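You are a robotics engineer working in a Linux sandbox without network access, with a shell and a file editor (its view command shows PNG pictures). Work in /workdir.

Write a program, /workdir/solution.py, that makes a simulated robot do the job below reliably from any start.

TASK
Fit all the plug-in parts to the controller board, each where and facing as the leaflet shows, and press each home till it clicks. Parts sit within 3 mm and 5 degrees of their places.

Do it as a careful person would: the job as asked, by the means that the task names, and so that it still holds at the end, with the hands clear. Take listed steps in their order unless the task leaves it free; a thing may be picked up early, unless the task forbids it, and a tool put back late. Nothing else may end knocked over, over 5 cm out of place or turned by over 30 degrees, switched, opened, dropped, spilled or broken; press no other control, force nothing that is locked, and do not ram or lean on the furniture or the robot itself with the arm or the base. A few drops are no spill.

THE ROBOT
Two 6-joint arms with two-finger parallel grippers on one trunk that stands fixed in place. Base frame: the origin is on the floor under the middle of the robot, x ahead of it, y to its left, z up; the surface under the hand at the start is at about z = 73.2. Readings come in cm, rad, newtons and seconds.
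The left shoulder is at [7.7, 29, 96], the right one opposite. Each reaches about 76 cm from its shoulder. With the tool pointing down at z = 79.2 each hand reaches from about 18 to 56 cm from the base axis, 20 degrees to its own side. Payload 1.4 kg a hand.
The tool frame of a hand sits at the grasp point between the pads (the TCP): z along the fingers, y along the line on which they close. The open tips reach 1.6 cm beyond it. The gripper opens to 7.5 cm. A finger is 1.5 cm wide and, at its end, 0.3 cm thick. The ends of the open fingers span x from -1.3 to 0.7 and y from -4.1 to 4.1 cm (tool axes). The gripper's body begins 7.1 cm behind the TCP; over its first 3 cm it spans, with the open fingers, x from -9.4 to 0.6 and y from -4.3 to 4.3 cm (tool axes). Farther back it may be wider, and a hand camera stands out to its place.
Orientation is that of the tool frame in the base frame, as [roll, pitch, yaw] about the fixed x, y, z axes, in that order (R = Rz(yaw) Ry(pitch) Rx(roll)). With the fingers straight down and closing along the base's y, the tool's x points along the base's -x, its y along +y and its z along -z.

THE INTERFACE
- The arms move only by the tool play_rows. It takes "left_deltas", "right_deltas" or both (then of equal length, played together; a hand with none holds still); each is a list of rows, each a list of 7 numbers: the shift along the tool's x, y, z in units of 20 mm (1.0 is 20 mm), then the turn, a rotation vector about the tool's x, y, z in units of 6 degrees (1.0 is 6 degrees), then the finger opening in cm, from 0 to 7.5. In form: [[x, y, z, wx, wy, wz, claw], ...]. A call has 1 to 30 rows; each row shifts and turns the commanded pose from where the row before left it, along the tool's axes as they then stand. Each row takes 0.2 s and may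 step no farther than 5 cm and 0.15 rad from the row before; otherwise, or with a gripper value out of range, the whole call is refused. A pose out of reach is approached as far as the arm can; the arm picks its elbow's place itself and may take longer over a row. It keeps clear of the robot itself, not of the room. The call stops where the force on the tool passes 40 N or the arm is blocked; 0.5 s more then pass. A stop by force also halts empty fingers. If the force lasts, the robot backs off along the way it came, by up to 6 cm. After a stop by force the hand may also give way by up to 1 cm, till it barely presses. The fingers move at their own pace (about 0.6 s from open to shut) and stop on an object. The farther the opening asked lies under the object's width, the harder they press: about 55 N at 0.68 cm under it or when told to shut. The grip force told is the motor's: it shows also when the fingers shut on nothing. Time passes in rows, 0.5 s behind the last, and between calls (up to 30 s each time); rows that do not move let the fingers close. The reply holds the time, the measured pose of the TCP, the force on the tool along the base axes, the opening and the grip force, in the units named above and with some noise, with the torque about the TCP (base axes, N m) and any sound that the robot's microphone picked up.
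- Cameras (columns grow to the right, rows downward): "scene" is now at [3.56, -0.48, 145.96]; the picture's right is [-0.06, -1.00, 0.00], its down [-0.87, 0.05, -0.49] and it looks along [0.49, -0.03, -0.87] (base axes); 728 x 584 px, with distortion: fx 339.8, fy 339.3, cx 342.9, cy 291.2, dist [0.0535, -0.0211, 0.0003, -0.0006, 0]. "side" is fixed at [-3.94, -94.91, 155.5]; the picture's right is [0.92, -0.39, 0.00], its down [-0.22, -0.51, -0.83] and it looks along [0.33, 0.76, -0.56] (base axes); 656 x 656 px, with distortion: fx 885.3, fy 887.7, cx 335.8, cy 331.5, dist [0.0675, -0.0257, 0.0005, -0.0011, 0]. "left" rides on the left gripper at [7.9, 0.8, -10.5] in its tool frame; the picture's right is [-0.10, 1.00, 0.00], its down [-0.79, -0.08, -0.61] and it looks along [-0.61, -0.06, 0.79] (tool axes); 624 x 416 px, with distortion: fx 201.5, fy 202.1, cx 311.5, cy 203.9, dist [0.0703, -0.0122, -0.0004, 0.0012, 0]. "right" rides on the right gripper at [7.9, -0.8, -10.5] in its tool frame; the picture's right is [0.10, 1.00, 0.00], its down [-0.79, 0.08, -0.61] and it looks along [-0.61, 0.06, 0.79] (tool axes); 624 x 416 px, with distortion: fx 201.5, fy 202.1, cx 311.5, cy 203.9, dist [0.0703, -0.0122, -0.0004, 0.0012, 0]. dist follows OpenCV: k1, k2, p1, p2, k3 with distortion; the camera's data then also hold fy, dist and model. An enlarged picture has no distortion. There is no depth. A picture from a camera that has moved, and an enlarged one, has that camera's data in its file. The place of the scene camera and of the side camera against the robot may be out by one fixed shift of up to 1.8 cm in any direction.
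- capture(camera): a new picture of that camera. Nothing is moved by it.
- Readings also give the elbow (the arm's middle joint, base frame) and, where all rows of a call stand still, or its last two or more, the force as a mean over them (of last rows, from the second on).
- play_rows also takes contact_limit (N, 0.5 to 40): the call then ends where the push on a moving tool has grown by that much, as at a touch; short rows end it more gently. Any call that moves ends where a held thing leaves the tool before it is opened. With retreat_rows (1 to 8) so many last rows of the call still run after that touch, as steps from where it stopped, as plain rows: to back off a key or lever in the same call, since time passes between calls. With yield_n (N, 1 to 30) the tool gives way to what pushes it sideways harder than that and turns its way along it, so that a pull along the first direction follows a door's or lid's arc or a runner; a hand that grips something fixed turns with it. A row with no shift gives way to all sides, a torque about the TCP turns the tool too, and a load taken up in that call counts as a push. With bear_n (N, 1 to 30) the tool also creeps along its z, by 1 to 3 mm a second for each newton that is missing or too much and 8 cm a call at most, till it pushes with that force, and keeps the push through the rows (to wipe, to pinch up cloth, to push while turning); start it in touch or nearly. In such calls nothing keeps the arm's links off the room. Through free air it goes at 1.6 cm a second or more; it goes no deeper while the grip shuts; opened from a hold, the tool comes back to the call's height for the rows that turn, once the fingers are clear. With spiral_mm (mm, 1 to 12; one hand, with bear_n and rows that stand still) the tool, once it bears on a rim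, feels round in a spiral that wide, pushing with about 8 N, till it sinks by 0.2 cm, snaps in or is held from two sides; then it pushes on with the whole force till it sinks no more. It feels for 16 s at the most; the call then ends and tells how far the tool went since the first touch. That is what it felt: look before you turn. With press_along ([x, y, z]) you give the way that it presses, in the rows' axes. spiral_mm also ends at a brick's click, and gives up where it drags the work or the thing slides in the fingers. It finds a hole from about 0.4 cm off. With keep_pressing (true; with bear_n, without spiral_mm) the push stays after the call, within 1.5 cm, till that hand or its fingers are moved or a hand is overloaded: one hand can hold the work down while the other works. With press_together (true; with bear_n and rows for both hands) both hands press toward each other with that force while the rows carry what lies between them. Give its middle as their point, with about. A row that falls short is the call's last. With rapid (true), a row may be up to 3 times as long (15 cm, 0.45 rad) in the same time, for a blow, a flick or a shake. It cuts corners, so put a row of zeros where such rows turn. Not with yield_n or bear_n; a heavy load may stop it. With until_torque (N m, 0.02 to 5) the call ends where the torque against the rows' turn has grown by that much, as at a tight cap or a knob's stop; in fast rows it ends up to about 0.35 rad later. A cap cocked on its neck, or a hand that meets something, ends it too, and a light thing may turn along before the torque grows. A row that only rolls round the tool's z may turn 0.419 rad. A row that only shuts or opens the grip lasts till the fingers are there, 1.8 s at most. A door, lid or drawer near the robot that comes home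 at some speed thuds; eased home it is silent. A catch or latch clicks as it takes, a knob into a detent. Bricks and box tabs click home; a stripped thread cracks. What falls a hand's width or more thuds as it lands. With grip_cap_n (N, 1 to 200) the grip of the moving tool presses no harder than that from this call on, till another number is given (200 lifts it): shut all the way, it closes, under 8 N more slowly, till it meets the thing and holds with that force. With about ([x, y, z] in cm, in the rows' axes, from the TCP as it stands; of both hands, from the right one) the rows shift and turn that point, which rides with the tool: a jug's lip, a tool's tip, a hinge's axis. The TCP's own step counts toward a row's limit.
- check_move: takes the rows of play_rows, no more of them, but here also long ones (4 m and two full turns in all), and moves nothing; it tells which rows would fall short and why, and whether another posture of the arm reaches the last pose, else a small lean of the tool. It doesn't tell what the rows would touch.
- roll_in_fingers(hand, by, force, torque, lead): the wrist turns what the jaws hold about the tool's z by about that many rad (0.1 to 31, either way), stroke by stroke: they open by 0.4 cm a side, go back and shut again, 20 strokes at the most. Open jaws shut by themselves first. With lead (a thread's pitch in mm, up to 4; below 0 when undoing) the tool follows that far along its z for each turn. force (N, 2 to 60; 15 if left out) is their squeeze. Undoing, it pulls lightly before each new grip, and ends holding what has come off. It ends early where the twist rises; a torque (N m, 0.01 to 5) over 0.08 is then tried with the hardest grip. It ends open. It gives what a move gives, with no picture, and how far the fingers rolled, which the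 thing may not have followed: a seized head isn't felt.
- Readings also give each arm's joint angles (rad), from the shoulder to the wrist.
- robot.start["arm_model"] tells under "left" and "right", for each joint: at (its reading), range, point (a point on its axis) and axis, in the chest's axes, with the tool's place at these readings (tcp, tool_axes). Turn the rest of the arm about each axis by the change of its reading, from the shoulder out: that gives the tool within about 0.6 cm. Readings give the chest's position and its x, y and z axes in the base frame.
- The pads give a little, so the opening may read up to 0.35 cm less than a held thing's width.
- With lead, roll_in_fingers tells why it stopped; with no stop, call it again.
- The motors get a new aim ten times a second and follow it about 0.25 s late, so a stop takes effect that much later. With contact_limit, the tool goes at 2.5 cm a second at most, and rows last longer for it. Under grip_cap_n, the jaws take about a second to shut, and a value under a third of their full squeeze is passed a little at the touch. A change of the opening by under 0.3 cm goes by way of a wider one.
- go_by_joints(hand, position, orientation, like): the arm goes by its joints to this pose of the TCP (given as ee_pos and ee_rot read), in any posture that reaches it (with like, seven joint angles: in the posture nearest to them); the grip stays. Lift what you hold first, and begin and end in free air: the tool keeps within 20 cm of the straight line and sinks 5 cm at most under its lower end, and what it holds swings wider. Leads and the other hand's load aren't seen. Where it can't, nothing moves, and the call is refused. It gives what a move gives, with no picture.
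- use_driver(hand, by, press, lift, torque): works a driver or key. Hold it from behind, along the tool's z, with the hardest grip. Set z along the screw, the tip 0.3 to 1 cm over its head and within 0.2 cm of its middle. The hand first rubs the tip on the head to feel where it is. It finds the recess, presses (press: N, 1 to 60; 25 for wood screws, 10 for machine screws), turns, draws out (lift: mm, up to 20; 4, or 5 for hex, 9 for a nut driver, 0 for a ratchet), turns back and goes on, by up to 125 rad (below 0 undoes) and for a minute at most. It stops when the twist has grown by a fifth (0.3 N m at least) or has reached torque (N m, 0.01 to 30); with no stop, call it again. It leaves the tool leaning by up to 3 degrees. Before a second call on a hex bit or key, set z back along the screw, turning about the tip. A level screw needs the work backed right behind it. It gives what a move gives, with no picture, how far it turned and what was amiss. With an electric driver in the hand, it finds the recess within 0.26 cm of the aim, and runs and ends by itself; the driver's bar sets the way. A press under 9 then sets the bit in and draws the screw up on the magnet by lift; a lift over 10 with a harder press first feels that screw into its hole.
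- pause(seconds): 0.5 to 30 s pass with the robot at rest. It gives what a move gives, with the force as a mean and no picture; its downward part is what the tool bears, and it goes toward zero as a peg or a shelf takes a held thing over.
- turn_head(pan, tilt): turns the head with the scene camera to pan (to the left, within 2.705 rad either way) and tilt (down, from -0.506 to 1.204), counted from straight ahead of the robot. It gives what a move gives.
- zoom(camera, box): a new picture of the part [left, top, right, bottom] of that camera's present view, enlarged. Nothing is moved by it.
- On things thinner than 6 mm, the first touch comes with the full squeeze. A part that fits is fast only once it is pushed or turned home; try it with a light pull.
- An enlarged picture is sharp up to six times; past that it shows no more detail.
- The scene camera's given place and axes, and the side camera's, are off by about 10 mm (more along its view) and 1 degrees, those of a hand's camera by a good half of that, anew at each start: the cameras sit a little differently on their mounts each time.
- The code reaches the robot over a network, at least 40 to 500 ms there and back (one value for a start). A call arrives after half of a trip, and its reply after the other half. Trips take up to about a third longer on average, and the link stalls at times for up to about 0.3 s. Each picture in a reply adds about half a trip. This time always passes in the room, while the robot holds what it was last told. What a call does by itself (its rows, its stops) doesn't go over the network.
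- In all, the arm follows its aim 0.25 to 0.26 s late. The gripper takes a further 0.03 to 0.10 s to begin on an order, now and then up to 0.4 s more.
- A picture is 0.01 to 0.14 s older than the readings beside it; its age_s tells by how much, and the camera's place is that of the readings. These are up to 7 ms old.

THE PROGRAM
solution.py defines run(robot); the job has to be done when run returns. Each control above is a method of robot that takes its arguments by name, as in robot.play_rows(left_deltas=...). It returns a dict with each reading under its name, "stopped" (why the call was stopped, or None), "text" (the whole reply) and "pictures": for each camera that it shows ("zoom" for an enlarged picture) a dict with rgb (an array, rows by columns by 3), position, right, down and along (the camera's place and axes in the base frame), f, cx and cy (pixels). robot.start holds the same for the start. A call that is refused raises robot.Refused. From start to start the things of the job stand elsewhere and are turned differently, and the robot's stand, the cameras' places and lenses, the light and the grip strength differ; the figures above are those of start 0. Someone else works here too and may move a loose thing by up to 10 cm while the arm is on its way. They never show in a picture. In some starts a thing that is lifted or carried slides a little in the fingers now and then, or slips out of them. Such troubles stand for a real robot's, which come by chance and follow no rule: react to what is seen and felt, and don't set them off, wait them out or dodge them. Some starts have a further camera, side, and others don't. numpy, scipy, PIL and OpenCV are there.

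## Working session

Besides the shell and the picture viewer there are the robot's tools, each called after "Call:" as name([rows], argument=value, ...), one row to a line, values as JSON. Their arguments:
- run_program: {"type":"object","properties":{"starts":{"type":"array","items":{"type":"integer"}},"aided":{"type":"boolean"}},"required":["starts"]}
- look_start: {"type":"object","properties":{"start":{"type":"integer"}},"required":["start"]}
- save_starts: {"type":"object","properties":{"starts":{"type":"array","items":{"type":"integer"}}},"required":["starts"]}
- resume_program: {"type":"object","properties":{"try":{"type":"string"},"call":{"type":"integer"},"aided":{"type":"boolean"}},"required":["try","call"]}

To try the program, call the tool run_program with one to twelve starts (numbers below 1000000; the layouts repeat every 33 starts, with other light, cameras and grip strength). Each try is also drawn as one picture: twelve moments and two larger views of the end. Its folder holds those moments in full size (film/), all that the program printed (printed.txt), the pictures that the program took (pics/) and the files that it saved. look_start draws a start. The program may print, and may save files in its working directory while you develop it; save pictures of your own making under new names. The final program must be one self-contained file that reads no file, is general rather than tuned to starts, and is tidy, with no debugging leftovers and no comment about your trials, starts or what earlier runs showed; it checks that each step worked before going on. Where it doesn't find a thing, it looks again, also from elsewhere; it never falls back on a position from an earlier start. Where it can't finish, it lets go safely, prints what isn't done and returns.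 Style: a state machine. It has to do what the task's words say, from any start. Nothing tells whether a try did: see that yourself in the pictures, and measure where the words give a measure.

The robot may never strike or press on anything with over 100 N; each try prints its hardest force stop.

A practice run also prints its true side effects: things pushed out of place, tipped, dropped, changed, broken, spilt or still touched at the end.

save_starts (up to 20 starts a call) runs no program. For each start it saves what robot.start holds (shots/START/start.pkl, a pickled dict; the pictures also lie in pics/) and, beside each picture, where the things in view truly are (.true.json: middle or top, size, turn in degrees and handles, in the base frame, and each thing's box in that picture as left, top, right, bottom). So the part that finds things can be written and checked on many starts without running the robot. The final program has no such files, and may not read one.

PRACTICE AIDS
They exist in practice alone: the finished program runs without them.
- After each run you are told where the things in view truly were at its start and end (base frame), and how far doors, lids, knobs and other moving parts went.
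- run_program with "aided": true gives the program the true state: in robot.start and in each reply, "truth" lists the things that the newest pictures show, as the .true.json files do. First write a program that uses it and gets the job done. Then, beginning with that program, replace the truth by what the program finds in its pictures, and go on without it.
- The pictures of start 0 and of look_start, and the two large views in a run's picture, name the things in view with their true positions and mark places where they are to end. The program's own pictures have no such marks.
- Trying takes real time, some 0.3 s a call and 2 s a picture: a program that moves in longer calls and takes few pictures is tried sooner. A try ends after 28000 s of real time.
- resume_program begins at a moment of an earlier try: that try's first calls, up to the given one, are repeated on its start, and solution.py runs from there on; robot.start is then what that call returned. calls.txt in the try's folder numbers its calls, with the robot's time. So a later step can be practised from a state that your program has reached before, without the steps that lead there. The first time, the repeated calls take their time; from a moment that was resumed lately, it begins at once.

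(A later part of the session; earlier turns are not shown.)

```bash
cd /workdir; ls; wc -l src/*.py; cat src/plan.py
```

```text
build.py
crop.py
dump.py
f1.py
k1.py
k2.py
k3.py
k4.py
kin_test.py
lg.sh
loc.py
mb.py
mb2.py
mh.py
mkdev.sh
mont.py
mp.py
pics
runs
shots
solution.py
src
start0
stats.py
t1.py
t2.py
t3.py
t4.py
t5.py
t6.py
tmp
tr.py
view.py
   331 src/arms.py
    96 src/dev.py
    59 src/devlib.py
    18 src/devs.py
    55 src/exp2.py
    46 src/explib.py
   287 src/finder.py
   176 src/geom.py
   528 src/job.py
   248 src/moves.py
   380 src/plan.py
   184 src/scene.py
   242 src/things.py
   305 src/vision.py
  2955 total
from finder import *

# ---------------------------------------------------------------- grasps

BACK_OFF = 4.5


class Grasps:
    """Ways to hold a part: the tool's pose G in the part's frame, the middle of the pads' contact there,
    the width held, how poor the hold is, and a family number shared by those that are turned alike."""

    def __init__(self, G, contact, width, cost, family):
        self.G, self.contact, self.width, self.cost, self.family = G, contact, width, cost, family

    def __len__(self):
        return len(self.G)

    def __getitem__(self, index):
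        return Grasps(*(a[index] for a in (self.G, self.contact, self.width, self.cost, self.family)))

    def at(self, G):
        """This single grasp with the tool at another pose."""
        return Grasps(G[None], self.contact, self.width, self.cost, self.family)


def placed_points(T, width, points):
    """The x, y and z of gripper points for each of several tool poses and openings."""
    T = T.astype(np.float32)
    spread = T[:, :3, 1:2] * np.asarray(width, np.float32).reshape(-1, 1, 1) / 2
    return (np.concatenate([T[:, :3, :3], spread], 2) @ points.T + T[:, :3, 3:]).transpose(1, 0, 2)


def tip_places(low, high, axis, R):
    """Places of the TCP for gripping a box along an axis with the tool turned by R, more and less deep."""
    lead = max((k for k in range(3) if k != axis), key=lambda k: abs(R[k, 2]))
    side, way = 3 - axis - lead, np.sign(R[lead, 2])
    corner = max(way * (R[lead, 0] * x + R[lead, 2] * TIP) for x in FINGER[0][1:3])
    pad = R[side] @ (-0.2, 0, TIP - 0.3)
    near = (low if way > 0 else high)[lead]
    extent = high[lead] - low[lead]
    depths = np.unique(np.minimum((0.5, 0.72, 1.0, 1.35), extent - 0.08)) if extent > 0.4 else np.array([extent, 0.5, 0.6])
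    places = np.zeros((len(depths), 9, 3))
    places[..., axis] = (low[axis] + high[axis]) / 2
    places[..., lead] = near + way * (depths[:, None] - corner)
    places[..., side] = np.linspace(low[side] - 0.3, high[side] + 0.3, 9) - pad
    return places.reshape(-1, 3)


@functools.lru_cache(None)
def grasps_of(kind):
    pad = np.array([(x, 0, z) for z in np.arange(TIP - 0.04, -0.3, -0.08) for x in np.arange(*finger_section(z)[:2], 0.08)])
    found = []
    for spans, axes in kind.grips:
        low, high = np.array(spans[::2]), np.array(spans[1::2])
        for axis, step, flip in itertools.product(axes, range(24), (-1, 1)):
            across = np.eye(3)[axis]
            R = tool_frame(rot(step * math.pi / 12 * across) @ ((0, 0, -1) if axis < 2 else (0, 1, 0)), flip * across)
            for place in tip_places(low, high, axis, R):
                touching = pad @ R.T + place
                touching = touching[np.all((touching > low) & (touching < high), axis=1)]
                area = len(touching) * 0.08 ** 2
                if area > 0.115:
                    found.append((pose(R, place), touching.mean(0), high[axis] - low[axis], 0.25 / min(area, 1.6),
                                  48 * axis + 2 * step + (flip > 0)))
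    grasps = Grasps(*map(np.array, zip(*found)))
    x, y, z = placed_points(grasps.G, grasps.width + 0.1, np.vstack([TIP_POINTS, BODY_POINTS]))
    clear = np.ones(len(grasps), bool)
    for (x0, y0, z0), (x1, y1, z1) in zip(kind.model.lo, kind.model.hi):
        if min(x1 - x0, y1 - y0) > 0.1:
            clear &= ~((x > x0) & (x < x1) & (y > y0) & (y < y1) & (z > z0) & (z < z1)).any(1)
    return grasps[clear]


def reach_costs(arm, T):
    """How awkward tool poses are for an arm, the way back from them included; infinite out of its reach."""
    behind = T @ pose(None, (0, 0, -BACK_OFF))
    margin = np.minimum(*(joint_margin(arm.solve(P) - arm.errors[OFFSET]) for P in (T, behind)))
    room = np.minimum(*(body_room(arm.hand, P) for P in (T, behind)))
    return np.where((margin > 0.025) & (room > 0.8), 0.05 / np.maximum(margin, 0.025) + 0.8 * np.maximum(4 - room, 0), np.inf)


def slants(T):
    """How far from upright a hand's camera looks at the fingertips, for each tool pose."""
    return np.arccos(np.clip(T[:, 2, :3] @ unit(CAMERA_PLACE - (0, 0, TIP)), -1, 1))


def clearance(relief, T, width, points, margin):
    """How high the lowest of some gripper points is above what lies within a margin of it, for each tool pose."""
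    x, y, z = placed_points(T, width, points)
    return (z - relief.heights_at(x, y, margin)).min(1)


def opening_for(relief, T, width):
    """The widest opening around a part that there is room for."""
    for spare in (2.0, 1.3, 1.0, 0.75):
        if clearance(relief, T[None], width + spare, TIP_POINTS, 0.3)[0] > -0.1:
            return min(width + spare, 7.5)
    return width + 0.5


# ---------------------------------------------------------------- passing a part from hand to hand

GIVER_SPARE, TAKER_SPARE = 0.6, 0.9
MEETING_TURNS = Rotation.random(4000, random_state=0).as_matrix()


def gripper_gaps(giver, taker, points):
    """For each pair of grasps: the gap between the giver's gripper and some points of the taker's."""
    T = (np.linalg.inv(giver.G)[:, None] @ taker.G).reshape(-1, 4, 4)
    held = np.repeat(giver.width, len(taker)).astype(np.float32)[:, None]
    swept = points.copy()
    swept[:, 1] += np.where(np.abs(points[:, 1]) > 0, points[:, 3] * TAKER_SPARE / 2, 0)
    x, y, z = placed_points(T, np.tile(taker.width, len(giver)), swept)
    beside = np.abs(y) - held / 2
    beside -= np.clip(beside, 0, GIVER_SPARE / 2)
    gaps = [hull.gap(x, beside, z) for hull in FINGER_HULLS[1][:1 if points is TIP_POINTS else 3]]
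    if points is not TIP_POINTS:
        gaps += [hull.gap(x, y, z) for hull in BODY_HULLS]
    return np.min([gap.min(1) for gap in gaps], axis=0).reshape(len(giver), len(taker))


def share_in_sight(model, watcher, holder):
    """How much of a part the camera of one grasp sees past the gripper of another."""
    V = inv(shifted(pose(tool_frame((-0.5, 0, 0.87), (0, 1, 0))), CAMERA_PLACE + (0, 0, -2))) @ inv(watcher.G[0])
    P = apply(V, (model.outline + model.centre) / 2)
    hulls = gripper_hulls(V @ holder.G[0], holder.width[0])
    return np.mean(np.min([hull.depths(place, P / P[:, 2:]) for hull, place in hulls], axis=0) > P[:, 2] - 1.5)


# ---------------------------------------------------------------- what to do next with a part

class Plan:
    """An arm, its grasp, and what it does with the part then: "fit", "put" or "pass" it, with the part at the pose T."""

    def __init__(self, cost=np.inf, arm=None, grasp=None, action=None, T=None, taker=None, taken=None):
        self.cost, self.arm, self.grasp, self.action, self.T = cost, arm, grasp, action, T
        self.taker, self.taken = taker, taken


def cheapest(plans):
    return min(plans, key=lambda plan: plan.cost, default=Plan())


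class Planner:
    """Finds the easiest way of bringing a part to one of its seats, or just out of the way if it isn't due."""

    PUTTING, PASSING = 2.0, 3.0

    def __init__(self, arms, bench, part, others, seats, due):
        self.arms, self.bench, self.part, self.seats, self.due = arms, bench, part, seats, due
        self.relief = bench.relief.with_things(others)
        self.seat_relief = self.relief if due else bench.relief
        self.grasps = grasps_of(part.kind)
        self.fitting = {arm: self.fit_costs(arm, self.grasps).min(0) for arm in arms}
        self.stages, self.rests, self.meetings = {}, {}, {}

    def costs(self, arm, grasps, T, relief=None):
        """How awkward each grasp is for an arm with the part at the pose T; infinite where it can't be had."""
        relief = relief or self.relief
        tools, costs = T @ grasps.G, np.full(len(grasps), np.inf)
        k = np.flatnonzero((tools[:, 2, 2] < -0.55) & (np.abs(tools[:, 2, 1]) < 0.66))
        costs[k] = grasps.cost[k] + reach_costs(arm, tools[k])
        k = k[np.isfinite(costs[k])]
        k = k[clearance(relief, tools[k], grasps.width[k], BODY_POINTS, 0.8) > 0.4]
        tools, (x, y, z) = tools[k], placed_points(tools[k], grasps.width[k], TIP_POINTS)
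        gaps = [(z - relief.heights_at(x, y, margin)).min(1) for margin in (0.1, 0.3, 0.6)]
        found = costs[k] + 0.8 * np.arccos(-np.maximum(tools[:, 2, 2], -1)) ** 2 + 1.2 * (slants(tools) - 0.82) ** 2
        found += np.where(gaps[0] > 0.03, 0, np.where(gaps[0] > -0.25, 4, np.inf)) + 1.2 * (gaps[1] < 0.03) + 0.3 * (gaps[2] < 0.03)
        found += 0.1 * np.linalg.norm((grasps.contact[k] - self.part.model.centre) @ T[:2, :3].T, axis=1)
        found += 2.5 * sum(grasps.family[k] == family for hand, family in self.part.failures if hand is arm)
        costs[:] = np.inf
        costs[k] = found
        return costs

    def fit_costs(self, arm, grasps):
        """The costs of pressing the part into each of its seats."""
        off_centre = np.linalg.norm(grasps.contact[:, :2] - self.part.kind.feet.mean(0)[:2], axis=1)
        edge_on = (np.abs(grasps.G[:, 1, 1]) > 0.7) * (not self.part.kind.stands)
        extra = 0.4 * off_centre + 0.6 * np.maximum(off_centre - 1, 0) + 0.3 * edge_on + 1.0 * np.arccos(np.clip(-grasps.G[:, 2, 2], -1, 1)) ** 2
        extra += 50 * np.maximum(slants(grasps.G) - 0.9, 0) ** 2 + 6.0 * (grasps.width < 0.3)
        return np.array([self.costs(arm, grasps, shifted(seat, (0, 0, -0.25)), self.seat_relief) + extra for seat in self.seats])

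    def free_places(self, R):
        """Poses in which the part, tilted by R and turned about the upright, lies free on the table."""
        model, bench = self.part.model, self.bench
        free = cv2.distanceTransform((self.relief.heights < bench.table + 0.05).astype(np.uint8), cv2.DIST_L2, 3)
        free = Relief(free * Relief.CELL)
        front = max(bench.board.T[0, 3] - 18.5, 17.5)
        middles = apply(bench.board.T, np.pad(grid((-30, -16), (31, 16), 2.0).reshape(-1, 2), ((0, 0), (0, 1))))
        middles[:, 2] = bench.table - ((model.corners - model.centre) @ R[2]).min()
        body = np.vstack([(model.outline - model.centre) * (share, 1, 1) for share in (0, 0.33, 0.67, 1)])
        places = []
        for yaw in np.arange(8) * math.pi / 4:
            turn = rz(yaw) @ R
            spots = middles[:, None] + body @ turn.T
            room = np.where(spots[..., 0] > front, free.at(spots), 0).min(1)
            for arm in self.arms:
                away = np.linalg.norm(middles[:, :2] - (31, 4 * SIDE[arm.hand]), axis=1)
                costs = np.where(room > 1.0, 2.0 / np.clip(room, 1, 5) + 0.03 * away, np.inf)
                costs += 0.2 * (middles[:, 1] * SIDE[arm.hand] < 0)
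                for _ in range(2):
                    k = costs.argmin()
                    if np.isfinite(costs[k]):
                        places.append((costs[k], pose(turn, middles[k] - turn @ model.centre)))
                    costs = np.where(np.linalg.norm(middles - middles[k], axis=1) < 9, np.inf, costs)
        return places

    def stages_for(self, rest):
        """Free places for one way of resting, each with its grasps' costs and the cost of going on from there."""
        if rest not in self.stages:
            self.stages[rest] = []
            for cost, T in self.free_places(self.part.kind.rests[rest]):
                costs = {arm: self.costs(arm, self.grasps, T) for arm in self.arms}
                onward = 12.0
                for arm, other in (self.arms, self.arms[::-1]):
                    passing = costs[arm].min() + self.PASSING + 1 + min(self.fitting[other].min(), self.PUTTING + 4)
                    onward = min(onward, (costs[arm] + self.fitting[arm]).min(), passing if rest else np.inf)
                self.stages[rest].append((T, costs, self.PUTTING + cost + onward))
        return self.stages[rest]

    def usable_rests(self, T):
        """The ways of resting to consider for a part that lay or lies at the pose T."""
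        kind = self.part.kind
        nearest = int(np.argmax([rest[2] @ T[2, :3] for rest in kind.rests]))
        flattest = 1 + int(np.argmin([np.ptp(kind.model.corners @ rest[2]) for rest in kind.rests[1:]]))
        return {0, nearest} if kind.stands else {nearest or flattest, flattest}

    def put_costs(self, arm, grasps, rests):
        """For each grasp the least cost of putting the part down and going on, and the pose in which it does so."""
        stages = [stage for rest in rests for stage in self.stages_for(rest)]
        if not stages:
            return np.full(len(grasps), np.inf), [None] * len(grasps)
        costs = np.array([(known[arm] if grasps is self.grasps else self.costs(arm, grasps, T)) + onward
                          for T, known, onward in stages])
        return costs.min(0), [stages[k][0] for k in costs.argmin(0)]

    def meeting(self, giver, given, taker, taken):
        """The cost of the best pose of the part for passing it between two grasps, and that pose."""
        key = giver.hand, given.family[0], taken.family[0]
        if key not in self.meetings:
            model, found = self.part.model, [(np.inf, None)]
            for middle in ((31, 0, 13), (37, 0, 13), (32, 0, 19), (39, 0, 19), (36, 0, 25)):
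                T = np.tile(np.eye(4), (len(MEETING_TURNS), 1, 1))
                T[:, :3, :3] = MEETING_TURNS
                T[:, :3, 3] = middle - MEETING_TURNS @ model.centre + (0, 0, self.bench.table)
                A, B = T @ given.G[0], T @ taken.G[0]
                k = np.flatnonzero(((A - B)[:, 1] @ (*-WRIST_TO_TCP, 1)) * SIDE[giver.hand] > 13)
                costs = reach_costs(giver, A[k]) + reach_costs(taker, B[k]) + 0.08 * (middle[2] - 13)
                for i in np.argsort(costs)[:20]:
                    P = apply(T[k[i]], model.outline)
                    room = clearance(self.relief, np.array([A[k[i]], B[k[i]]]), 5.0, BODY_POINTS, 2.0).min()
                    if min(room, (P[:, 2] - self.relief.at(P, 2.0)).min()) > 2.5:
                        found.append((costs[i], T[k[i]]))
                        break
            self.meetings[key] = min(found, key=lambda f: f[0])
        return self.meetings[key]

    def passing(self, giver, grasps, before, taker, after, limit):
        """The best plan under a limit that passes the part on, given the costs before and after for each grasp."""
        def families(grasps, costs):
            groups = [np.flatnonzero((grasps.family == f) & np.isfinite(costs)) for f in np.unique(grasps.family[np.isfinite(costs)])]
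            return [(costs[k].min(), grasps[k], costs[k]) for k in groups]

        pairs = [(a[0] + b[0] + self.PASSING, a[1:], b[1:]) for a in families(grasps, before) for b in families(self.grasps, after)
                 if a[1].G[0, :3, 2] @ b[1].G[0, :3, 2] < 0.6]
        best = Plan(limit)
        for least, (given, cost_given), (taken, cost_taken) in sorted(pairs, key=lambda p: p[0])[:400]:
            if least + 0.4 > best.cost:
                break
            if gripper_gaps(given[:1], taken[:1], BODY_POINTS)[0, 0] < -0.8:
                continue
            gaps = gripper_gaps(given, taken, TIP_POINTS)
            costs = np.where(gaps > 0.03, 30 * np.maximum(0.38 - gaps, 0) + 3 * np.maximum(0.7 - gaps, 0), np.inf) + cost_given[:, None] + cost_taken
            i, j = np.unravel_index(costs.argmin(), costs.shape)
            a, b, cost = given[[i]], taken[[j]], costs[i, j] + self.PASSING
            room = gripper_gaps(a, b, BODY_POINTS)[0, 0]
            cost += 0.8 * max(2.5 - room, 0) + 2.5 * self.part.failures.count((a.family[0], b.family[0]))
            if cost + 0.3 > best.cost or room < 0.8:
                continue
            awkward, T = self.meeting(giver, a, taker, b)
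            cost += awkward + 3.0 * (1 - share_in_sight(self.part.model, b, a))
            if cost < best.cost:
                best = Plan(cost, giver, a, "pass", T, taker, b)
        return best if best.arm else Plan()

    def plan(self, starts, lay):
        """The best plan. starts holds arms, grasps and the costs of getting them; lay is how the part last lay."""
        plans = []
        for arm, grasps, before in starts if self.due else ():
            costs = self.fit_costs(arm, grasps) + before
            seat, k = np.unravel_index(costs.argmin(), costs.shape)
            plans.append(Plan(costs[seat, k], arm, grasps[[k]], "fit", self.seats[seat]))
        least = min(before.min() for _, _, before in starts) + min(costs.min() for costs in self.fitting.values())
        if cheapest(plans).cost < least + 3.0:
            return cheapest(plans)
        rests = self.usable_rests(lay)
        for arm, grasps, before in starts:
            costs, places = self.put_costs(arm, grasps, rests)
            k = np.argmin(costs + before)
            plans.append(Plan(costs[k] + before[k], arm, grasps[[k]], "put", places[k]))
        for arm, grasps, before in starts:
            taker = self.arms[arm is self.arms[0]]
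            after = self.put_costs(taker, self.grasps, rests)[0]
            after = np.minimum(after, self.fitting[taker]) if self.due else after
            plans.append(self.passing(arm, grasps, before, taker, after, cheapest(plans).cost))
        return cheapest(plans)

    def pick_up(self, bias=None):
        """The best plan from where the part lies; bias(arm, grasps) gives further costs."""
        T = self.part.T
        return self.plan([(arm, self.grasps, self.costs(arm, self.grasps, T) + (bias(arm, self.grasps) if bias else 0))
                          for arm in self.arms], T)

    def snatch(self):
        """The best plan that grips the part across whichever way there is room, to set it down in the open."""
        T, model = self.part.T, self.part.model
        points, found = apply(T, model.points(*model.edge_points(0.35)[:2])), []
        low, high = points[:, 2].min(), points[:, 2].max()
        leans, rolls = (-0.45, -0.22, 0, 0.25, 0.5, 0.68, 0.82), (0, -0.25, 0.25, -0.45, 0.45)
        for yaw, lean, roll in itertools.product(np.arange(24) * math.pi / 12, leans, rolls):
            R = rz(yaw) @ rx(roll) @ ry(math.pi - lean)
            for aside in (-0.6, -0.3, 0.0, 0.3, 0.6):
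                tip = self.part.middle + aside * rz(yaw)[:, 0]
                across = points[np.abs((points - tip) @ rz(yaw)[:, 0]) < 1.6] @ R[:, 1]
                width = np.ptp(across)
                drop = (width + 1) / 2 * abs(math.sin(roll))
                tip[2] = max(low + 0.08 + drop, high - 1.3 - drop) + 0.54 * abs(math.sin(lean))
                tip += R[:, 1] * ((across.max() + across.min()) / 2 - tip @ R[:, 1])
                if width < 6.5 and (roll == 0 or tip[2] + drop < high - 0.3):
                    found.append((inv(T) @ pose(R, tip - R @ (-0.09, 0, TIP)), model.centre, width,
                                  1.5 * abs(aside) + width + abs(lean) + 5 * abs(roll), 144 + round(12 * yaw / math.pi)))
        plans, grasps = [], Grasps(*map(np.array, zip(*found)))
        for arm in self.arms:
            costs = self.costs(arm, grasps, T)
            grasp = grasps[[costs.argmin()]]
            plans += [Plan(costs.min() + cost + self.costs(arm, grasp, place)[0], arm, grasp, "drop", place)
                      for cost, place in self.free_places(T[:3, :3])]
        return cheapest(plans)

    def set_down(self, arm, grasp):
        """The best plan that sets a held part down, however it then lies."""
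        plans = []
        for lean in (0.0, 0.4):
            for cost, place in self.free_places(ry(math.pi - lean) @ grasp.G[0, :3, :3].T):
                tool = place @ grasp.G
                place = shifted(place, (0, 0, max(0.1 - clearance(self.relief, tool, grasp.width, TIP_POINTS, 0.1)[0], 0)))
                plans.append(Plan(cost + self.costs(arm, grasp, place)[0], arm, grasp, "drop", place))
        return cheapest(plans)

    def carry_on(self, arm, grasp, lay):
        """The best plan for the part in an arm's grasp."""
        return self.plan([(arm, grasp, np.zeros(1))], lay)


# ---------------------------------------------------------------- the way out for a part that is stuck in the board

class WayOut:
    """The easiest ways between the sockets to the board's edge, in the board's frame."""

    CELL, LOW, HIGH = 0.2, np.array([-14.0, -11.0]), np.array([14.0, 11.0])
    MOVES = [(i, j) for i in (-1, 0, 1) for j in (-1, 0, 1) if i or j]

    def __init__(self, relief, board, size):
        spots = grid(self.LOW, self.HIGH, self.CELL).transpose(1, 0, 2)
        heights = relief.at(apply(board, np.pad(spots, ((0, 0), (0, 0), (0, 1)))), 0.1) - board[2, 3]
        room = cv2.distanceTransform((heights < 0.2).astype(np.uint8), cv2.DIST_L2, 5) * self.CELL
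        below = np.linalg.norm(spots[:, :, None] - STANDOFFS, axis=3).min(2)
        toll = 1 + 25 * np.maximum(1.35 - room, 0) ** 2 + 25 * np.maximum(1.8 - below, 0) ** 2
        self.costs = np.where((np.abs(spots) - BOARD.hi[0, :2]).max(2) > size + 0.6, 0.0, 1e6)
        for _ in range(150):
            for move in self.MOVES:
                self.costs = np.minimum(self.costs, np.roll(self.costs, move, (0, 1)) + toll * math.hypot(*move))

    def heading(self, point):
        """The way to go from a point."""
        start = cell = np.clip(((point[:2] - self.LOW) / self.CELL).round().astype(int), 6, np.array(self.costs.shape) - 7)
        for _ in range(5):
            if self.costs[tuple(cell)] > 0:
                cell = cell + min(self.MOVES, key=lambda move: self.costs[tuple(cell + move)])
        return unit(np.append(cell - start + 0.01 * point[:2] / (9, 6), 0))
```

```bash
cd /workdir; cat src/things.py; cat src/geom.py
```

```text
from vision import *

# ---------------------------------------------------------------- the board and its parts
# Axes of the board and of a fitted part: x to the right, y to the back, z up.
# The board's origin is the middle of its top; a part's is the middle of its pins' ends.

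BOARD_HEIGHT = 2.06
DRIVER_PLACES = (-4.5, -1.5, 1.5, 4.5)


def box(x, y, width, depth, z0, z1, material, weight=1.0):
    return x - width / 2, x + width / 2, y - depth / 2, y + depth / 2, z0, z1, material, weight


def socket(x, y, width, depth, height, slot_width, slot_depth, material):
    wall_x, wall_y = (width - slot_width) / 2, (depth - slot_depth) / 2
    return ([box(x, y + s * (depth - wall_y) / 2, width, wall_y, 0, height, material) for s in (-1, 1)] +
            [box(x + s * (width - wall_x) / 2, y, wall_x, slot_depth, 0, height, material) for s in (-1, 1)])


def board_model():
    boxes = [box(0, 0, 18.0, 12.28, -0.16, 0, "pcb"), box(0, -0.25, 20.9, 14.8, -BOARD_HEIGHT, -1.26, "steel", 0)]
    for s in (-1, 1):
        boxes += [box(11.6 * s, -0.25, 2.3, 2.4, -BOARD_HEIGHT, -1.7, "steel", 0),
                  box(11.75 * s, -0.25, 0.9, 0.9, -1.7, -1.35, "silver", 0), box(7.0 * s, 3.62, 1.41, 1.41, 0, 1.16, "white")]
        boxes += socket(-5.0, -0.374 + 0.888 * s, 5.07, 0.548, 0.79, 4.77, 0.17, "white")
    for x, colour in zip(DRIVER_PLACES, ("blue", "blue", "blue", "purple")):
        for s, material in ((-1, "red"), (1, colour)):
            boxes += socket(x + 0.638 * s, 3.62, 0.544, 2.256, 0.785, 0.19, 1.89, material)
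    boxes.append(box(0.8, -0.27, 1.72, 2.3, 0, 1.06, "white"))
    boxes += socket(5.805, -0.366, 2.8, 0.64, 1.34, 2.53, 0.26, "white")
    for x, width, material in ((-6.6, 2.366, "green"), (-3.41, 1.859, "orange"), (-0.505, 1.343, "grey")):
        boxes += socket(x, -4.576, width, 1.027, 1.064, width - 0.342, 0.685, material)
    for x in (3.0, 6.407):
        boxes += socket(x, -4.566, 1.865, 0.526, 0.86, 1.55, 0.21, "white") + [box(x, -4.566, 0.3, 0.21, 0, 0.86, "white")]
    return Model(boxes)


def driver_model(colour):
    boxes = [box(0, 0, 1.515, 2.03, 0.86, 1.015, colour), (-0.7575, -0.425, -1.015, 1.015, 1.015, 1.15, "red"),
             box(0.15, 0, 1.1, 1.38, 1.015, 1.34, colour)]
    boxes += [box(0.15 + 0.2465 * i, 0, 0.114, 1.38, 1.34, 2.32, colour) for i in range(-2, 3)]
    for s, material in ((-1, "red"), (1, "black")):
        boxes.append(box(0.635 * s, 0, 0.25, 2.03, 0.61, 0.86, material))
        boxes += [box(0.635 * s, 0.254 * (i - 3.5), 0.064, 0.064, 0, 0.61, "gold", 0.4) for i in range(8)]
    return Model(boxes)


def processor_model():
    boxes = [box(0, 0, 5.1, 2.11, 0.87, 1.03, "blue"), (-2.01, 0.78, -0.83, 0.83, 1.03, 1.79, "silver"),
             (1.12, 2.44, -0.8, 0.8, 1.03, 1.22, "white")]
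    for s in (-1, 1):
        boxes.append(box(0, 0.889 * s, 4.85, 0.25, 0.62, 0.87, "black"))
        boxes += [box(0.254 * (i - 9), 0.889 * s, 0.064, 0.064, 0, 0.62, "gold", 0.3) for i in range(19)]
    return Model(boxes)


def relay_model():
    return Model([box(0, 0, 1.53, 2.25, 0.92, 3.4, "yellow"), box(0, 0.735, 1.35, 0.543, 3.3, 3.404, "black"),
                  box(0, -0.63, 0.5, 0.08, 0, 0.92, "gold", 0.5)] +
                 [box(0.407 * s, 0.59, 0.08, 0.467, 0, 0.92, "gold", 0.5) for s in (-1, 1)])


def card_model():
    return Model([box(0, 0, 2.4, 0.206, 0, 3.2, "black"), (-1.045, 1.045, -0.107, 0, 1.35, 3.09, "white")])


def plug_model(poles, colour):
    boxes = [box(0, 0, 0.5 * poles + 0.09, 1.48, 0.79, 2.05, colour), box(0, 0.14, 0.5 * poles - 0.06, 0.61, 0, 0.79, colour)]
    for x in 0.5 * (np.arange(poles) - (poles - 1) / 2):
        boxes += [box(x, 0.332, 0.345, 0.52, 2.0, 2.054, "black"), box(x, -0.74, 0.3, 0.04, 1.43, 1.72, "silver", 0.1)]
    return Model(boxes)


def fuse_model(colour):
    return Model([box(0, 0, 1.87, 0.39, 0.68, 1.8, colour), box(0, 0, 1.9, 0.48, 1.8, 1.93, colour)] +
                 [box(0.48 * s, 0, 0.51, 0.065, 0, 0.68, "silver") for s in (-1, 1)])


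def bridge_model():
    boxes = [box(0, 0, 15.4, 4.35, 2.77, 3.12, "orange")]
    for s in (-1, 1):
        boxes += [box(7.0 * s, 0, 1.3, 2.15, 0.92, 2.77, "orange"), box(7.0 * s, 0, 0.5, 0.5, 0, 0.92, "orange", 0.3),
                  box(2.61 * s, 0, 3.93, 3.93, 3.12, 4.08, "black")]
    return Model(boxes)


def resting_turns(model):
    """The turns that lay a model on each side on which it can lie."""
    volumes = (model.hi - model.lo).prod(1)
    middle = volumes @ (model.lo + model.hi) / 2 / volumes.sum()
    planes = ConvexHull(model.corners).equations
    gaps = -(planes[:, :3] @ middle + planes[:, 3])
    downs = [np.array([0.0, 0.0, -1.0])]
    for k in np.argsort(gaps):
        down = planes[k, :3]
        if (gaps[k] * planes[:, :3] @ down - gaps).max() < 1e-6 and max(down @ d for d in downs) < 0.98:
            downs.append(down)
    return [tool_frame(-down, np.eye(3)[1 if abs(down[1]) < 0.7 else 2]).T for down in downs]


class Kind:
    """A kind of part: its shape, how deep it goes into its socket and where it may be gripped.

    A grip is a box (x0, x1, y0, y1, z0, z1) and the axes along which the fingers may close on it.
    give is about how far it sinks into its socket under a light push."""

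    def __init__(self, name, model, depth, grips, reversible=False, give=0.07):
        self.name, self.model, self.depth, self.grips = name, model, depth, grips
        self.reversible, self.give = reversible, give
        areas = np.sort(model.hi - model.lo, axis=1)[:, 1:].prod(1)
        shares = np.bincount(model.material, areas) / areas.sum()
        self.colour = shares.argmax()
        self.shares = {m: share for m, share in enumerate(shares) if share > 0.07}
        self.drab = np.ptp(COLOURS[self.colour]) < 20
        self.rests = resting_turns(model)
        self.feet = model.corners[model.corners[:, 2] < 0.01]
        self.stands = np.ptp(self.feet[:, 1]) > 0.55


def driver_kind(colour):
    return Kind(colour + " driver", driver_model(colour), 0.61,
                [((-0.4, 0.7, -0.69, 0.69, 1.15, 2.32), (0, 1)), ((-0.7575, 0.7575, -1.015, 1.015, 0.55, 1.1), (0, 1))])


def plug_kind(poles, colour):
    half = 0.25 * poles + 0.045
    return Kind(colour + " plug", plug_model(poles, colour), 0.8, [((-half, half, -0.74, 0.74, 0.79, 2.05), (0, 1))])


def fuse_kind(colour):
    return Kind(colour + " fuse", fuse_model(colour), 0.68, [((-0.95, 0.95, -0.24, 0.24, 0.68, 1.93), (0, 1))], True)


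BOARD = board_model()
STANDOFFS = np.array([(8.5 * s, 5.65 * t) for s in (-1, 1) for t in (-1, 1)])
KINDS = {kind.name: kind for kind in (
    driver_kind("blue"), driver_kind("purple"),
    Kind("processor", processor_model(), 0.62,
         [((-2.01, 0.78, -0.83, 0.83, 1.03, 1.79), (1,)), ((-2.0, 2.0, -1.055, 1.055, 0.55, 1.03), (1,)),
          ((-2.55, 2.55, -1.055, 1.055, 0.85, 1.05), (0,))]),
    Kind("relay", relay_model(), 0.92, [((-0.765, 0.765, -1.125, 1.125, 0.92, 3.4), (0, 1))]),
    Kind("card", card_model(), 1.15, [((-1.2, 1.2, -0.107, 0.107, 0.0, 3.2), (0, 1))], give=0.35),
    plug_kind(4, "green"), plug_kind(3, "orange"), plug_kind(2, "grey"), fuse_kind("red"), fuse_kind("green"),
    Kind("bridge", bridge_model(), 0.92,
         [((-5.2, 5.2, -2.175, 2.175, 2.77, 3.12), (1,))] +
         [((x - 1.965, x + 1.965, -1.965, 1.965, low, 4.08), (axis,)) for x in (-2.61, 2.61) for low, axis in ((3.12, 1), (2.77, 2))],
         True, give=0.18))}

# The leaflet's steps in their order: the place's name, the part, and where its origin ends on the board.
STEPS = (
    ("X", "blue driver", (-4.5, 3.62, 0.175)), ("Y", "blue driver", (-1.5, 3.62, 0.175)),
    ("Z", "blue driver", (1.5, 3.62, 0.175)), ("E", "purple driver", (4.5, 3.62, 0.175)),
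    ("CPU", "processor", (-5.0, -0.374, 0.17)), ("HEAT", "relay", (0.8, -0.32, 0.14)),
    ("CARD", "card", (5.805, -0.366, 0.19)), ("POWER", "green plug", (-6.6, -4.716, 0.26)),
    ("BED", "orange plug", (-3.41, -4.716, 0.26)), ("FAN", "grey plug", (-0.505, -4.716, 0.26)),
    ("10 A", "red fuse", (3.0, -4.566, 0.18)), ("30 A", "green fuse", (6.407, -4.566, 0.18)),
    ("posts", "bridge", (0.0, 3.62, 0.24)))


def board_with(steps):
    """The board's model with the parts of these steps in their places, less their pins."""
    boxes = list(BOARD.boxes)
    for _, name, place in steps:
        boxes += [(*(np.array(b[:6]) + np.repeat(place, 2)), *b[6:]) for b in KINDS[name].model.boxes if b[5] > KINDS[name].depth]
    return Model(boxes)


# ---------------------------------------------------------------- the gripper (tool axes)

TIP = 1.6
# Sections through a finger: z, the least and the greatest x, and its thickness behind the pad.
FINGER = ((1.6, -0.63, 0.45, 0.3), (0.0, -1.94, 0.5, 0.51), (-1.4, -3.2, 0.54, 0.74), (-3.5, -5.5, 0.6, 1.6),
          (-4.6, -9.4, 0.65, 2.4), (-5.7, -9.4, 0.7, 2.6))
# The outline of a finger as the hand's own camera sees it.
FINGER_OUTLINE = np.array([(-2.41, 0, -0.7), (-1.94, 0, 0), (-1.43, 0, 0.6), (-0.61, 0, 1.58), (0.32, 0, 1.6),
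                           (0.4, 0.13, 1.6), (0.4, 0.24, 1.6), (0.45, 0.3, 1.39), (0.5, 0.51, 0),
                           (0.54, 0.74, -1.38), (0.6, 1.59, -3.5)])


class Hull:
    """The convex hull of some points, grown by a margin."""

    def __init__(self, points, margin=0.0):
        planes = np.unique(ConvexHull(points).equations.round(4), axis=0)
        self.normals, self.levels = planes[:, :3], margin - planes[:, 3]

    def depths(self, C, rays):
        room = self.levels - self.normals @ inv(C)[:3, 3]
        rate = rays @ C[:3, :3] @ self.normals.T
        reach = room / np.where(np.abs(rate) < 1e-9, 1e-9, rate)
        near, far = np.where(rate < 0, reach, 0).max(1), np.where(rate >= 0, reach, np.inf).min(1)
        return np.where(near < far, near, np.inf)

    def gap(self, x, y, z):
        """About how far points lie outside."""
        gap = -np.inf
        for (a, b, c), level in zip(self.normals.tolist(), self.levels.tolist()):
            gap = np.maximum(gap, a * x + b * y + c * z - level)
        return gap


def finger_hulls(side):
    corners = [[(x, side * y, z) for x in (x0, x1) for y in (0, thick)] for z, x0, x1, thick in FINGER]
    return [Hull(sum(corners[:3], []), 0.04), Hull(sum(corners[2:4], []), 0.1), Hull(sum(corners[3:], []), 0.1)]


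def finger_section(z):
    """A finger's least and greatest x and its thickness at z."""
    table = np.array(FINGER)[::-1]
    return [np.interp(z, table[:, 0], table[:, k]) for k in (1, 2, 3)]


def finger_points(levels, spacing):
    """Points on both fingers, as x, y, z and the side (-1 or 1) to which they move with the opening."""
    points = []
    for z in levels:
        x0, x1, thick = finger_section(z)
        points += [(x, side * y, z, side) for x in np.linspace(x0, x1, int((x1 - x0) / spacing) + 2)
                   for y in (0, thick) for side in (-1, 1)]
    return np.array(points, np.float32)


def ring(x, z, radius):
    return np.array([(x + radius * math.cos(a), radius * math.sin(a), z) for a in np.arange(8) * math.pi / 4])


FINGER_HULLS = {side: finger_hulls(side) for side in (-1, 1)}
PALM = np.array([(x, y, z) for x in np.linspace(-9.4, 0.7, 7) for y in np.linspace(-4.5, 4.5, 6) for z in (-5.7, -8.5)])
WRIST = np.vstack([ring(-4.4, -12, 2.9), ring(-4.4, -16.5, 4.5), ring(-4.4, -21, 4.5)])
CAMERA_BLOCK = np.vstack([(6.7, -2.2, -13.2) + CORNERS * (3.0, 4.4, 3.2), [(3.5, -1.5, -9.5), (3.5, 1.5, -9.5)]])
BODY_HULLS = [Hull(points, 0.1) for points in (PALM, WRIST, CAMERA_BLOCK)]
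TIP_POINTS = finger_points((1.6, 1.25, 0.8, 0.3, -0.4, -1.4), 0.42)
BODY_POINTS = np.vstack([finger_points((-2.4, -3.5, -4.6), 1.6),
                         np.pad(np.vstack([PALM, WRIST, CAMERA_BLOCK]), ((0, 0), (0, 1)))]).astype(np.float32)
CAMERA_PLACE = np.array([7.9, 0.0, -10.5])


def gripper_hulls(T, width):
    """The hulls of a gripper at a pose, each with its own pose."""
    return [(hull, T) for hull in BODY_HULLS] + [(hull, T @ pose(None, (0, side * width / 2, 0)))
                                                 for side in (-1, 1) for hull in FINGER_HULLS[side]]
import functools
import itertools
import math

import cv2
import numpy as np
from scipy.spatial import ConvexHull
from scipy.spatial.transform import Rotation

# ---------------------------------------------------------------- poses (4 x 4, cm)

def unit(v):
    v = np.asarray(v, float)
    return v / max(np.linalg.norm(v), 1e-12)


def dot(a, b):
    return np.einsum("...i,...i->...", a, b)


def rot(v):
    return cv2.Rodrigues(np.asarray(v, float))[0]


def rotvec(R):
    return Rotation.from_matrix(R[:3, :3]).as_rotvec()


def rx(a):
    c, s = math.cos(a), math.sin(a)
    return np.array([[1, 0, 0], [0, c, -s], [0, s, c]], float)


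def ry(a):
    c, s = math.cos(a), math.sin(a)
    return np.array([[c, 0, s], [0, 1, 0], [-s, 0, c]], float)


def rz(a):
    c, s = math.cos(a), math.sin(a)
    return np.array([[c, -s, 0], [s, c, 0], [0, 0, 1]], float)


def pose(R=None, p=(0, 0, 0)):
    T = np.eye(4)
    if R is not None:
        T[:3, :3] = R
    T[:3, 3] = p
    return T


def inv(T):
    return pose(T[:3, :3].T, -T[:3, :3].T @ T[:3, 3])


def apply(T, P):
    return np.asarray(P, float) @ T[:3, :3].T + T[:3, 3]


def shifted(T, d):
    return pose(T[:3, :3], T[:3, 3] + np.asarray(d, float))


def turned(T, v, about):
    """T turned by the rotation vector v about a point, both in T's parent frame."""
    R = rot(v)
    return pose(R @ T[:3, :3], R @ (T[:3, 3] - about) + about)


def angle_between(A, B):
    return math.acos(min(1.0, max(-1.0, (np.sum(A[:3, :3] * B[:3, :3]) - 1) / 2)))


def blend(A, B, s):
    R = A[:3, :3] @ rot(s * rotvec(A[:3, :3].T @ B[:3, :3]))
    return pose(R, (1 - s) * A[:3, 3] + s * B[:3, 3])


def wrap(a):
    return (a + math.pi) % (2 * math.pi) - math.pi


def skew(v):
    return np.array([[0, -v[2], v[1]], [v[2], 0, -v[0]], [-v[1], v[0], 0]], float)


# ---------------------------------------------------------------- arm kinematics

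SIDE = {"left": 1, "right": -1}
JOINT_LOW = np.array([-2.583, -1.536, 0.035, -1.536, -1.536, -2.059])
JOINT_HIGH = np.array([3.019, 2.059, 3.054, 1.536, 1.536, 2.059])
UPPER_ARM = 26.4
FOREARM = math.hypot(6.0, 24.5)
FOREARM_BEND = math.atan2(-6.0, 24.5)
LEAST_BEND = 0.2
WRIST_LINK = 7.4
WRIST_TO_TCP = np.array([4.4, 0.0, 16.64])
SHOULDER_Z = 96.0
# The robot keeps these balls on the tool (x, y, z, radius) clear of its pedestal and of the arm's own column.
PEDESTAL_EDGE, COLUMN_RADIUS = np.array([19.0, 88.0]), 9.5
GUARDED = np.array([(0, 0, 0, -2), (-4.4, 0, -6, 2.2), (-4.4, 0, -11, 1.7), (-4.4, 0, -16.6, 0.1), (8.2, 0, -11.5, -1.1),
                    (-4.4, 4, -5, 0), (-4.4, -4, -5, 0)])


def joints_of(reply, hand):
    q = np.array(reply[hand + "_joint angles"], float)[[0, 1, 3, 4, 5, 6]]
    q[4] -= math.pi / 2
    return q


def arm_chain(hand, q):
    """The tool's pose, and a point on and the axis of each of the six joints."""
    s = -SIDE[hand]
    base = np.array([6.0, -30.0 * s, SHOULDER_Z])
    H = rz(s * q[0])
    out, across = H[:, 0], H[:, 1]
    up = np.array([0.0, 0.0, 1.0])

    def link(length, a):
        return length * (math.sin(a) * out + math.cos(a) * up)

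    shoulder = base + 2.0 * out
    elbow = shoulder + link(UPPER_ARM, q[1])
    knuckle = elbow + link(FOREARM, q[1] + q[2] + FOREARM_BEND)
    pitch = q[1] + q[2] + q[3]
    wrist = knuckle + link(WRIST_LINK, pitch)
    R4 = H @ ry(pitch)
    R = R4 @ rx(s * q[4]) @ rz(s * q[5])
    points = np.array([base, shoulder, elbow, knuckle, wrist, wrist])
    axes = np.array([s * up, across, across, across, s * R4[:, 0], s * R[:, 2]])
    return pose(R, wrist + R @ WRIST_TO_TCP), points, axes


def forward(hand, q):
    return arm_chain(hand, q)[0]


def inverse(hand, T, least_bend=0.0):
    """Joint angles (elbow up) for one or many tool poses. Limits aren't checked; out of reach the elbow is stretched."""
    s = -SIDE[hand]
    R = T[..., :3, :3]
    x, y, z = np.moveaxis(T[..., :3, 3] - R @ WRIST_TO_TCP - (6.0, -30.0 * s, SHOULDER_Z), -1, 0)
    heading = np.arctan2(y, x)
    cos, sin = np.cos(heading)[..., None], np.sin(heading)[..., None]
    out, across = cos * R[..., 0, :] + sin * R[..., 1, :], cos * R[..., 1, :] - sin * R[..., 0, :]
    pitch = np.arctan2(out[..., 2], R[..., 2, 2]) % (2 * math.pi)
    r, z = np.hypot(x, y) - 2.0 - WRIST_LINK * np.sin(pitch), z - WRIST_LINK * np.cos(pitch)
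    bend = np.arccos(np.clip((r * r + z * z - UPPER_ARM ** 2 - FOREARM ** 2) / (2 * UPPER_ARM * FOREARM), -1, math.cos(least_bend)))
    q1 = np.arctan2(r, z) - np.arctan2(FOREARM * np.sin(bend), UPPER_ARM + FOREARM * np.cos(bend))
    q2 = bend - FOREARM_BEND
    return np.stack([s * heading, q1, q2, wrap(pitch - q1 - q2), s * np.arcsin(np.clip(-across[..., 2], -1, 1)),
                     s * np.arctan2(across[..., 0], across[..., 1])], -1)


def joint_margin(q):
    """How far (rad) the joints are from their limits and the elbow from being stretched."""
    return np.minimum(np.minimum(q - JOINT_LOW, JOINT_HIGH - q).min(-1), 0.5 * (q[..., 2] + FOREARM_BEND - LEAST_BEND))


def body_room(hand, T):
    """The room between the robot's body and a hand at one or many tool poses."""
    P = GUARDED[:, :3] @ np.swapaxes(T[..., :3, :3], -1, -2) + T[..., None, :3, 3]
    beyond = P[..., ::2] - PEDESTAL_EDGE
    pedestal = np.linalg.norm(np.maximum(beyond, 0), axis=-1) + np.minimum(beyond.max(-1), 0)
    column = np.linalg.norm(P[..., :2] - (6.0, 30.0 * SIDE[hand]), axis=-1) - COLUMN_RADIUS
    return (np.minimum(pedestal, column) - GUARDED[:, 3]).min(-1)


def read_pose(reply, hand):
    return pose(Rotation.from_euler("xyz", reply[hand + "_ee_rot"]).as_matrix(), reply[hand + "_ee_pos"])


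def tool_frame(z, y):
    z = unit(z)
    y = unit(y - np.dot(y, z) * z)
    return np.column_stack([np.cross(y, z), y, z])
```

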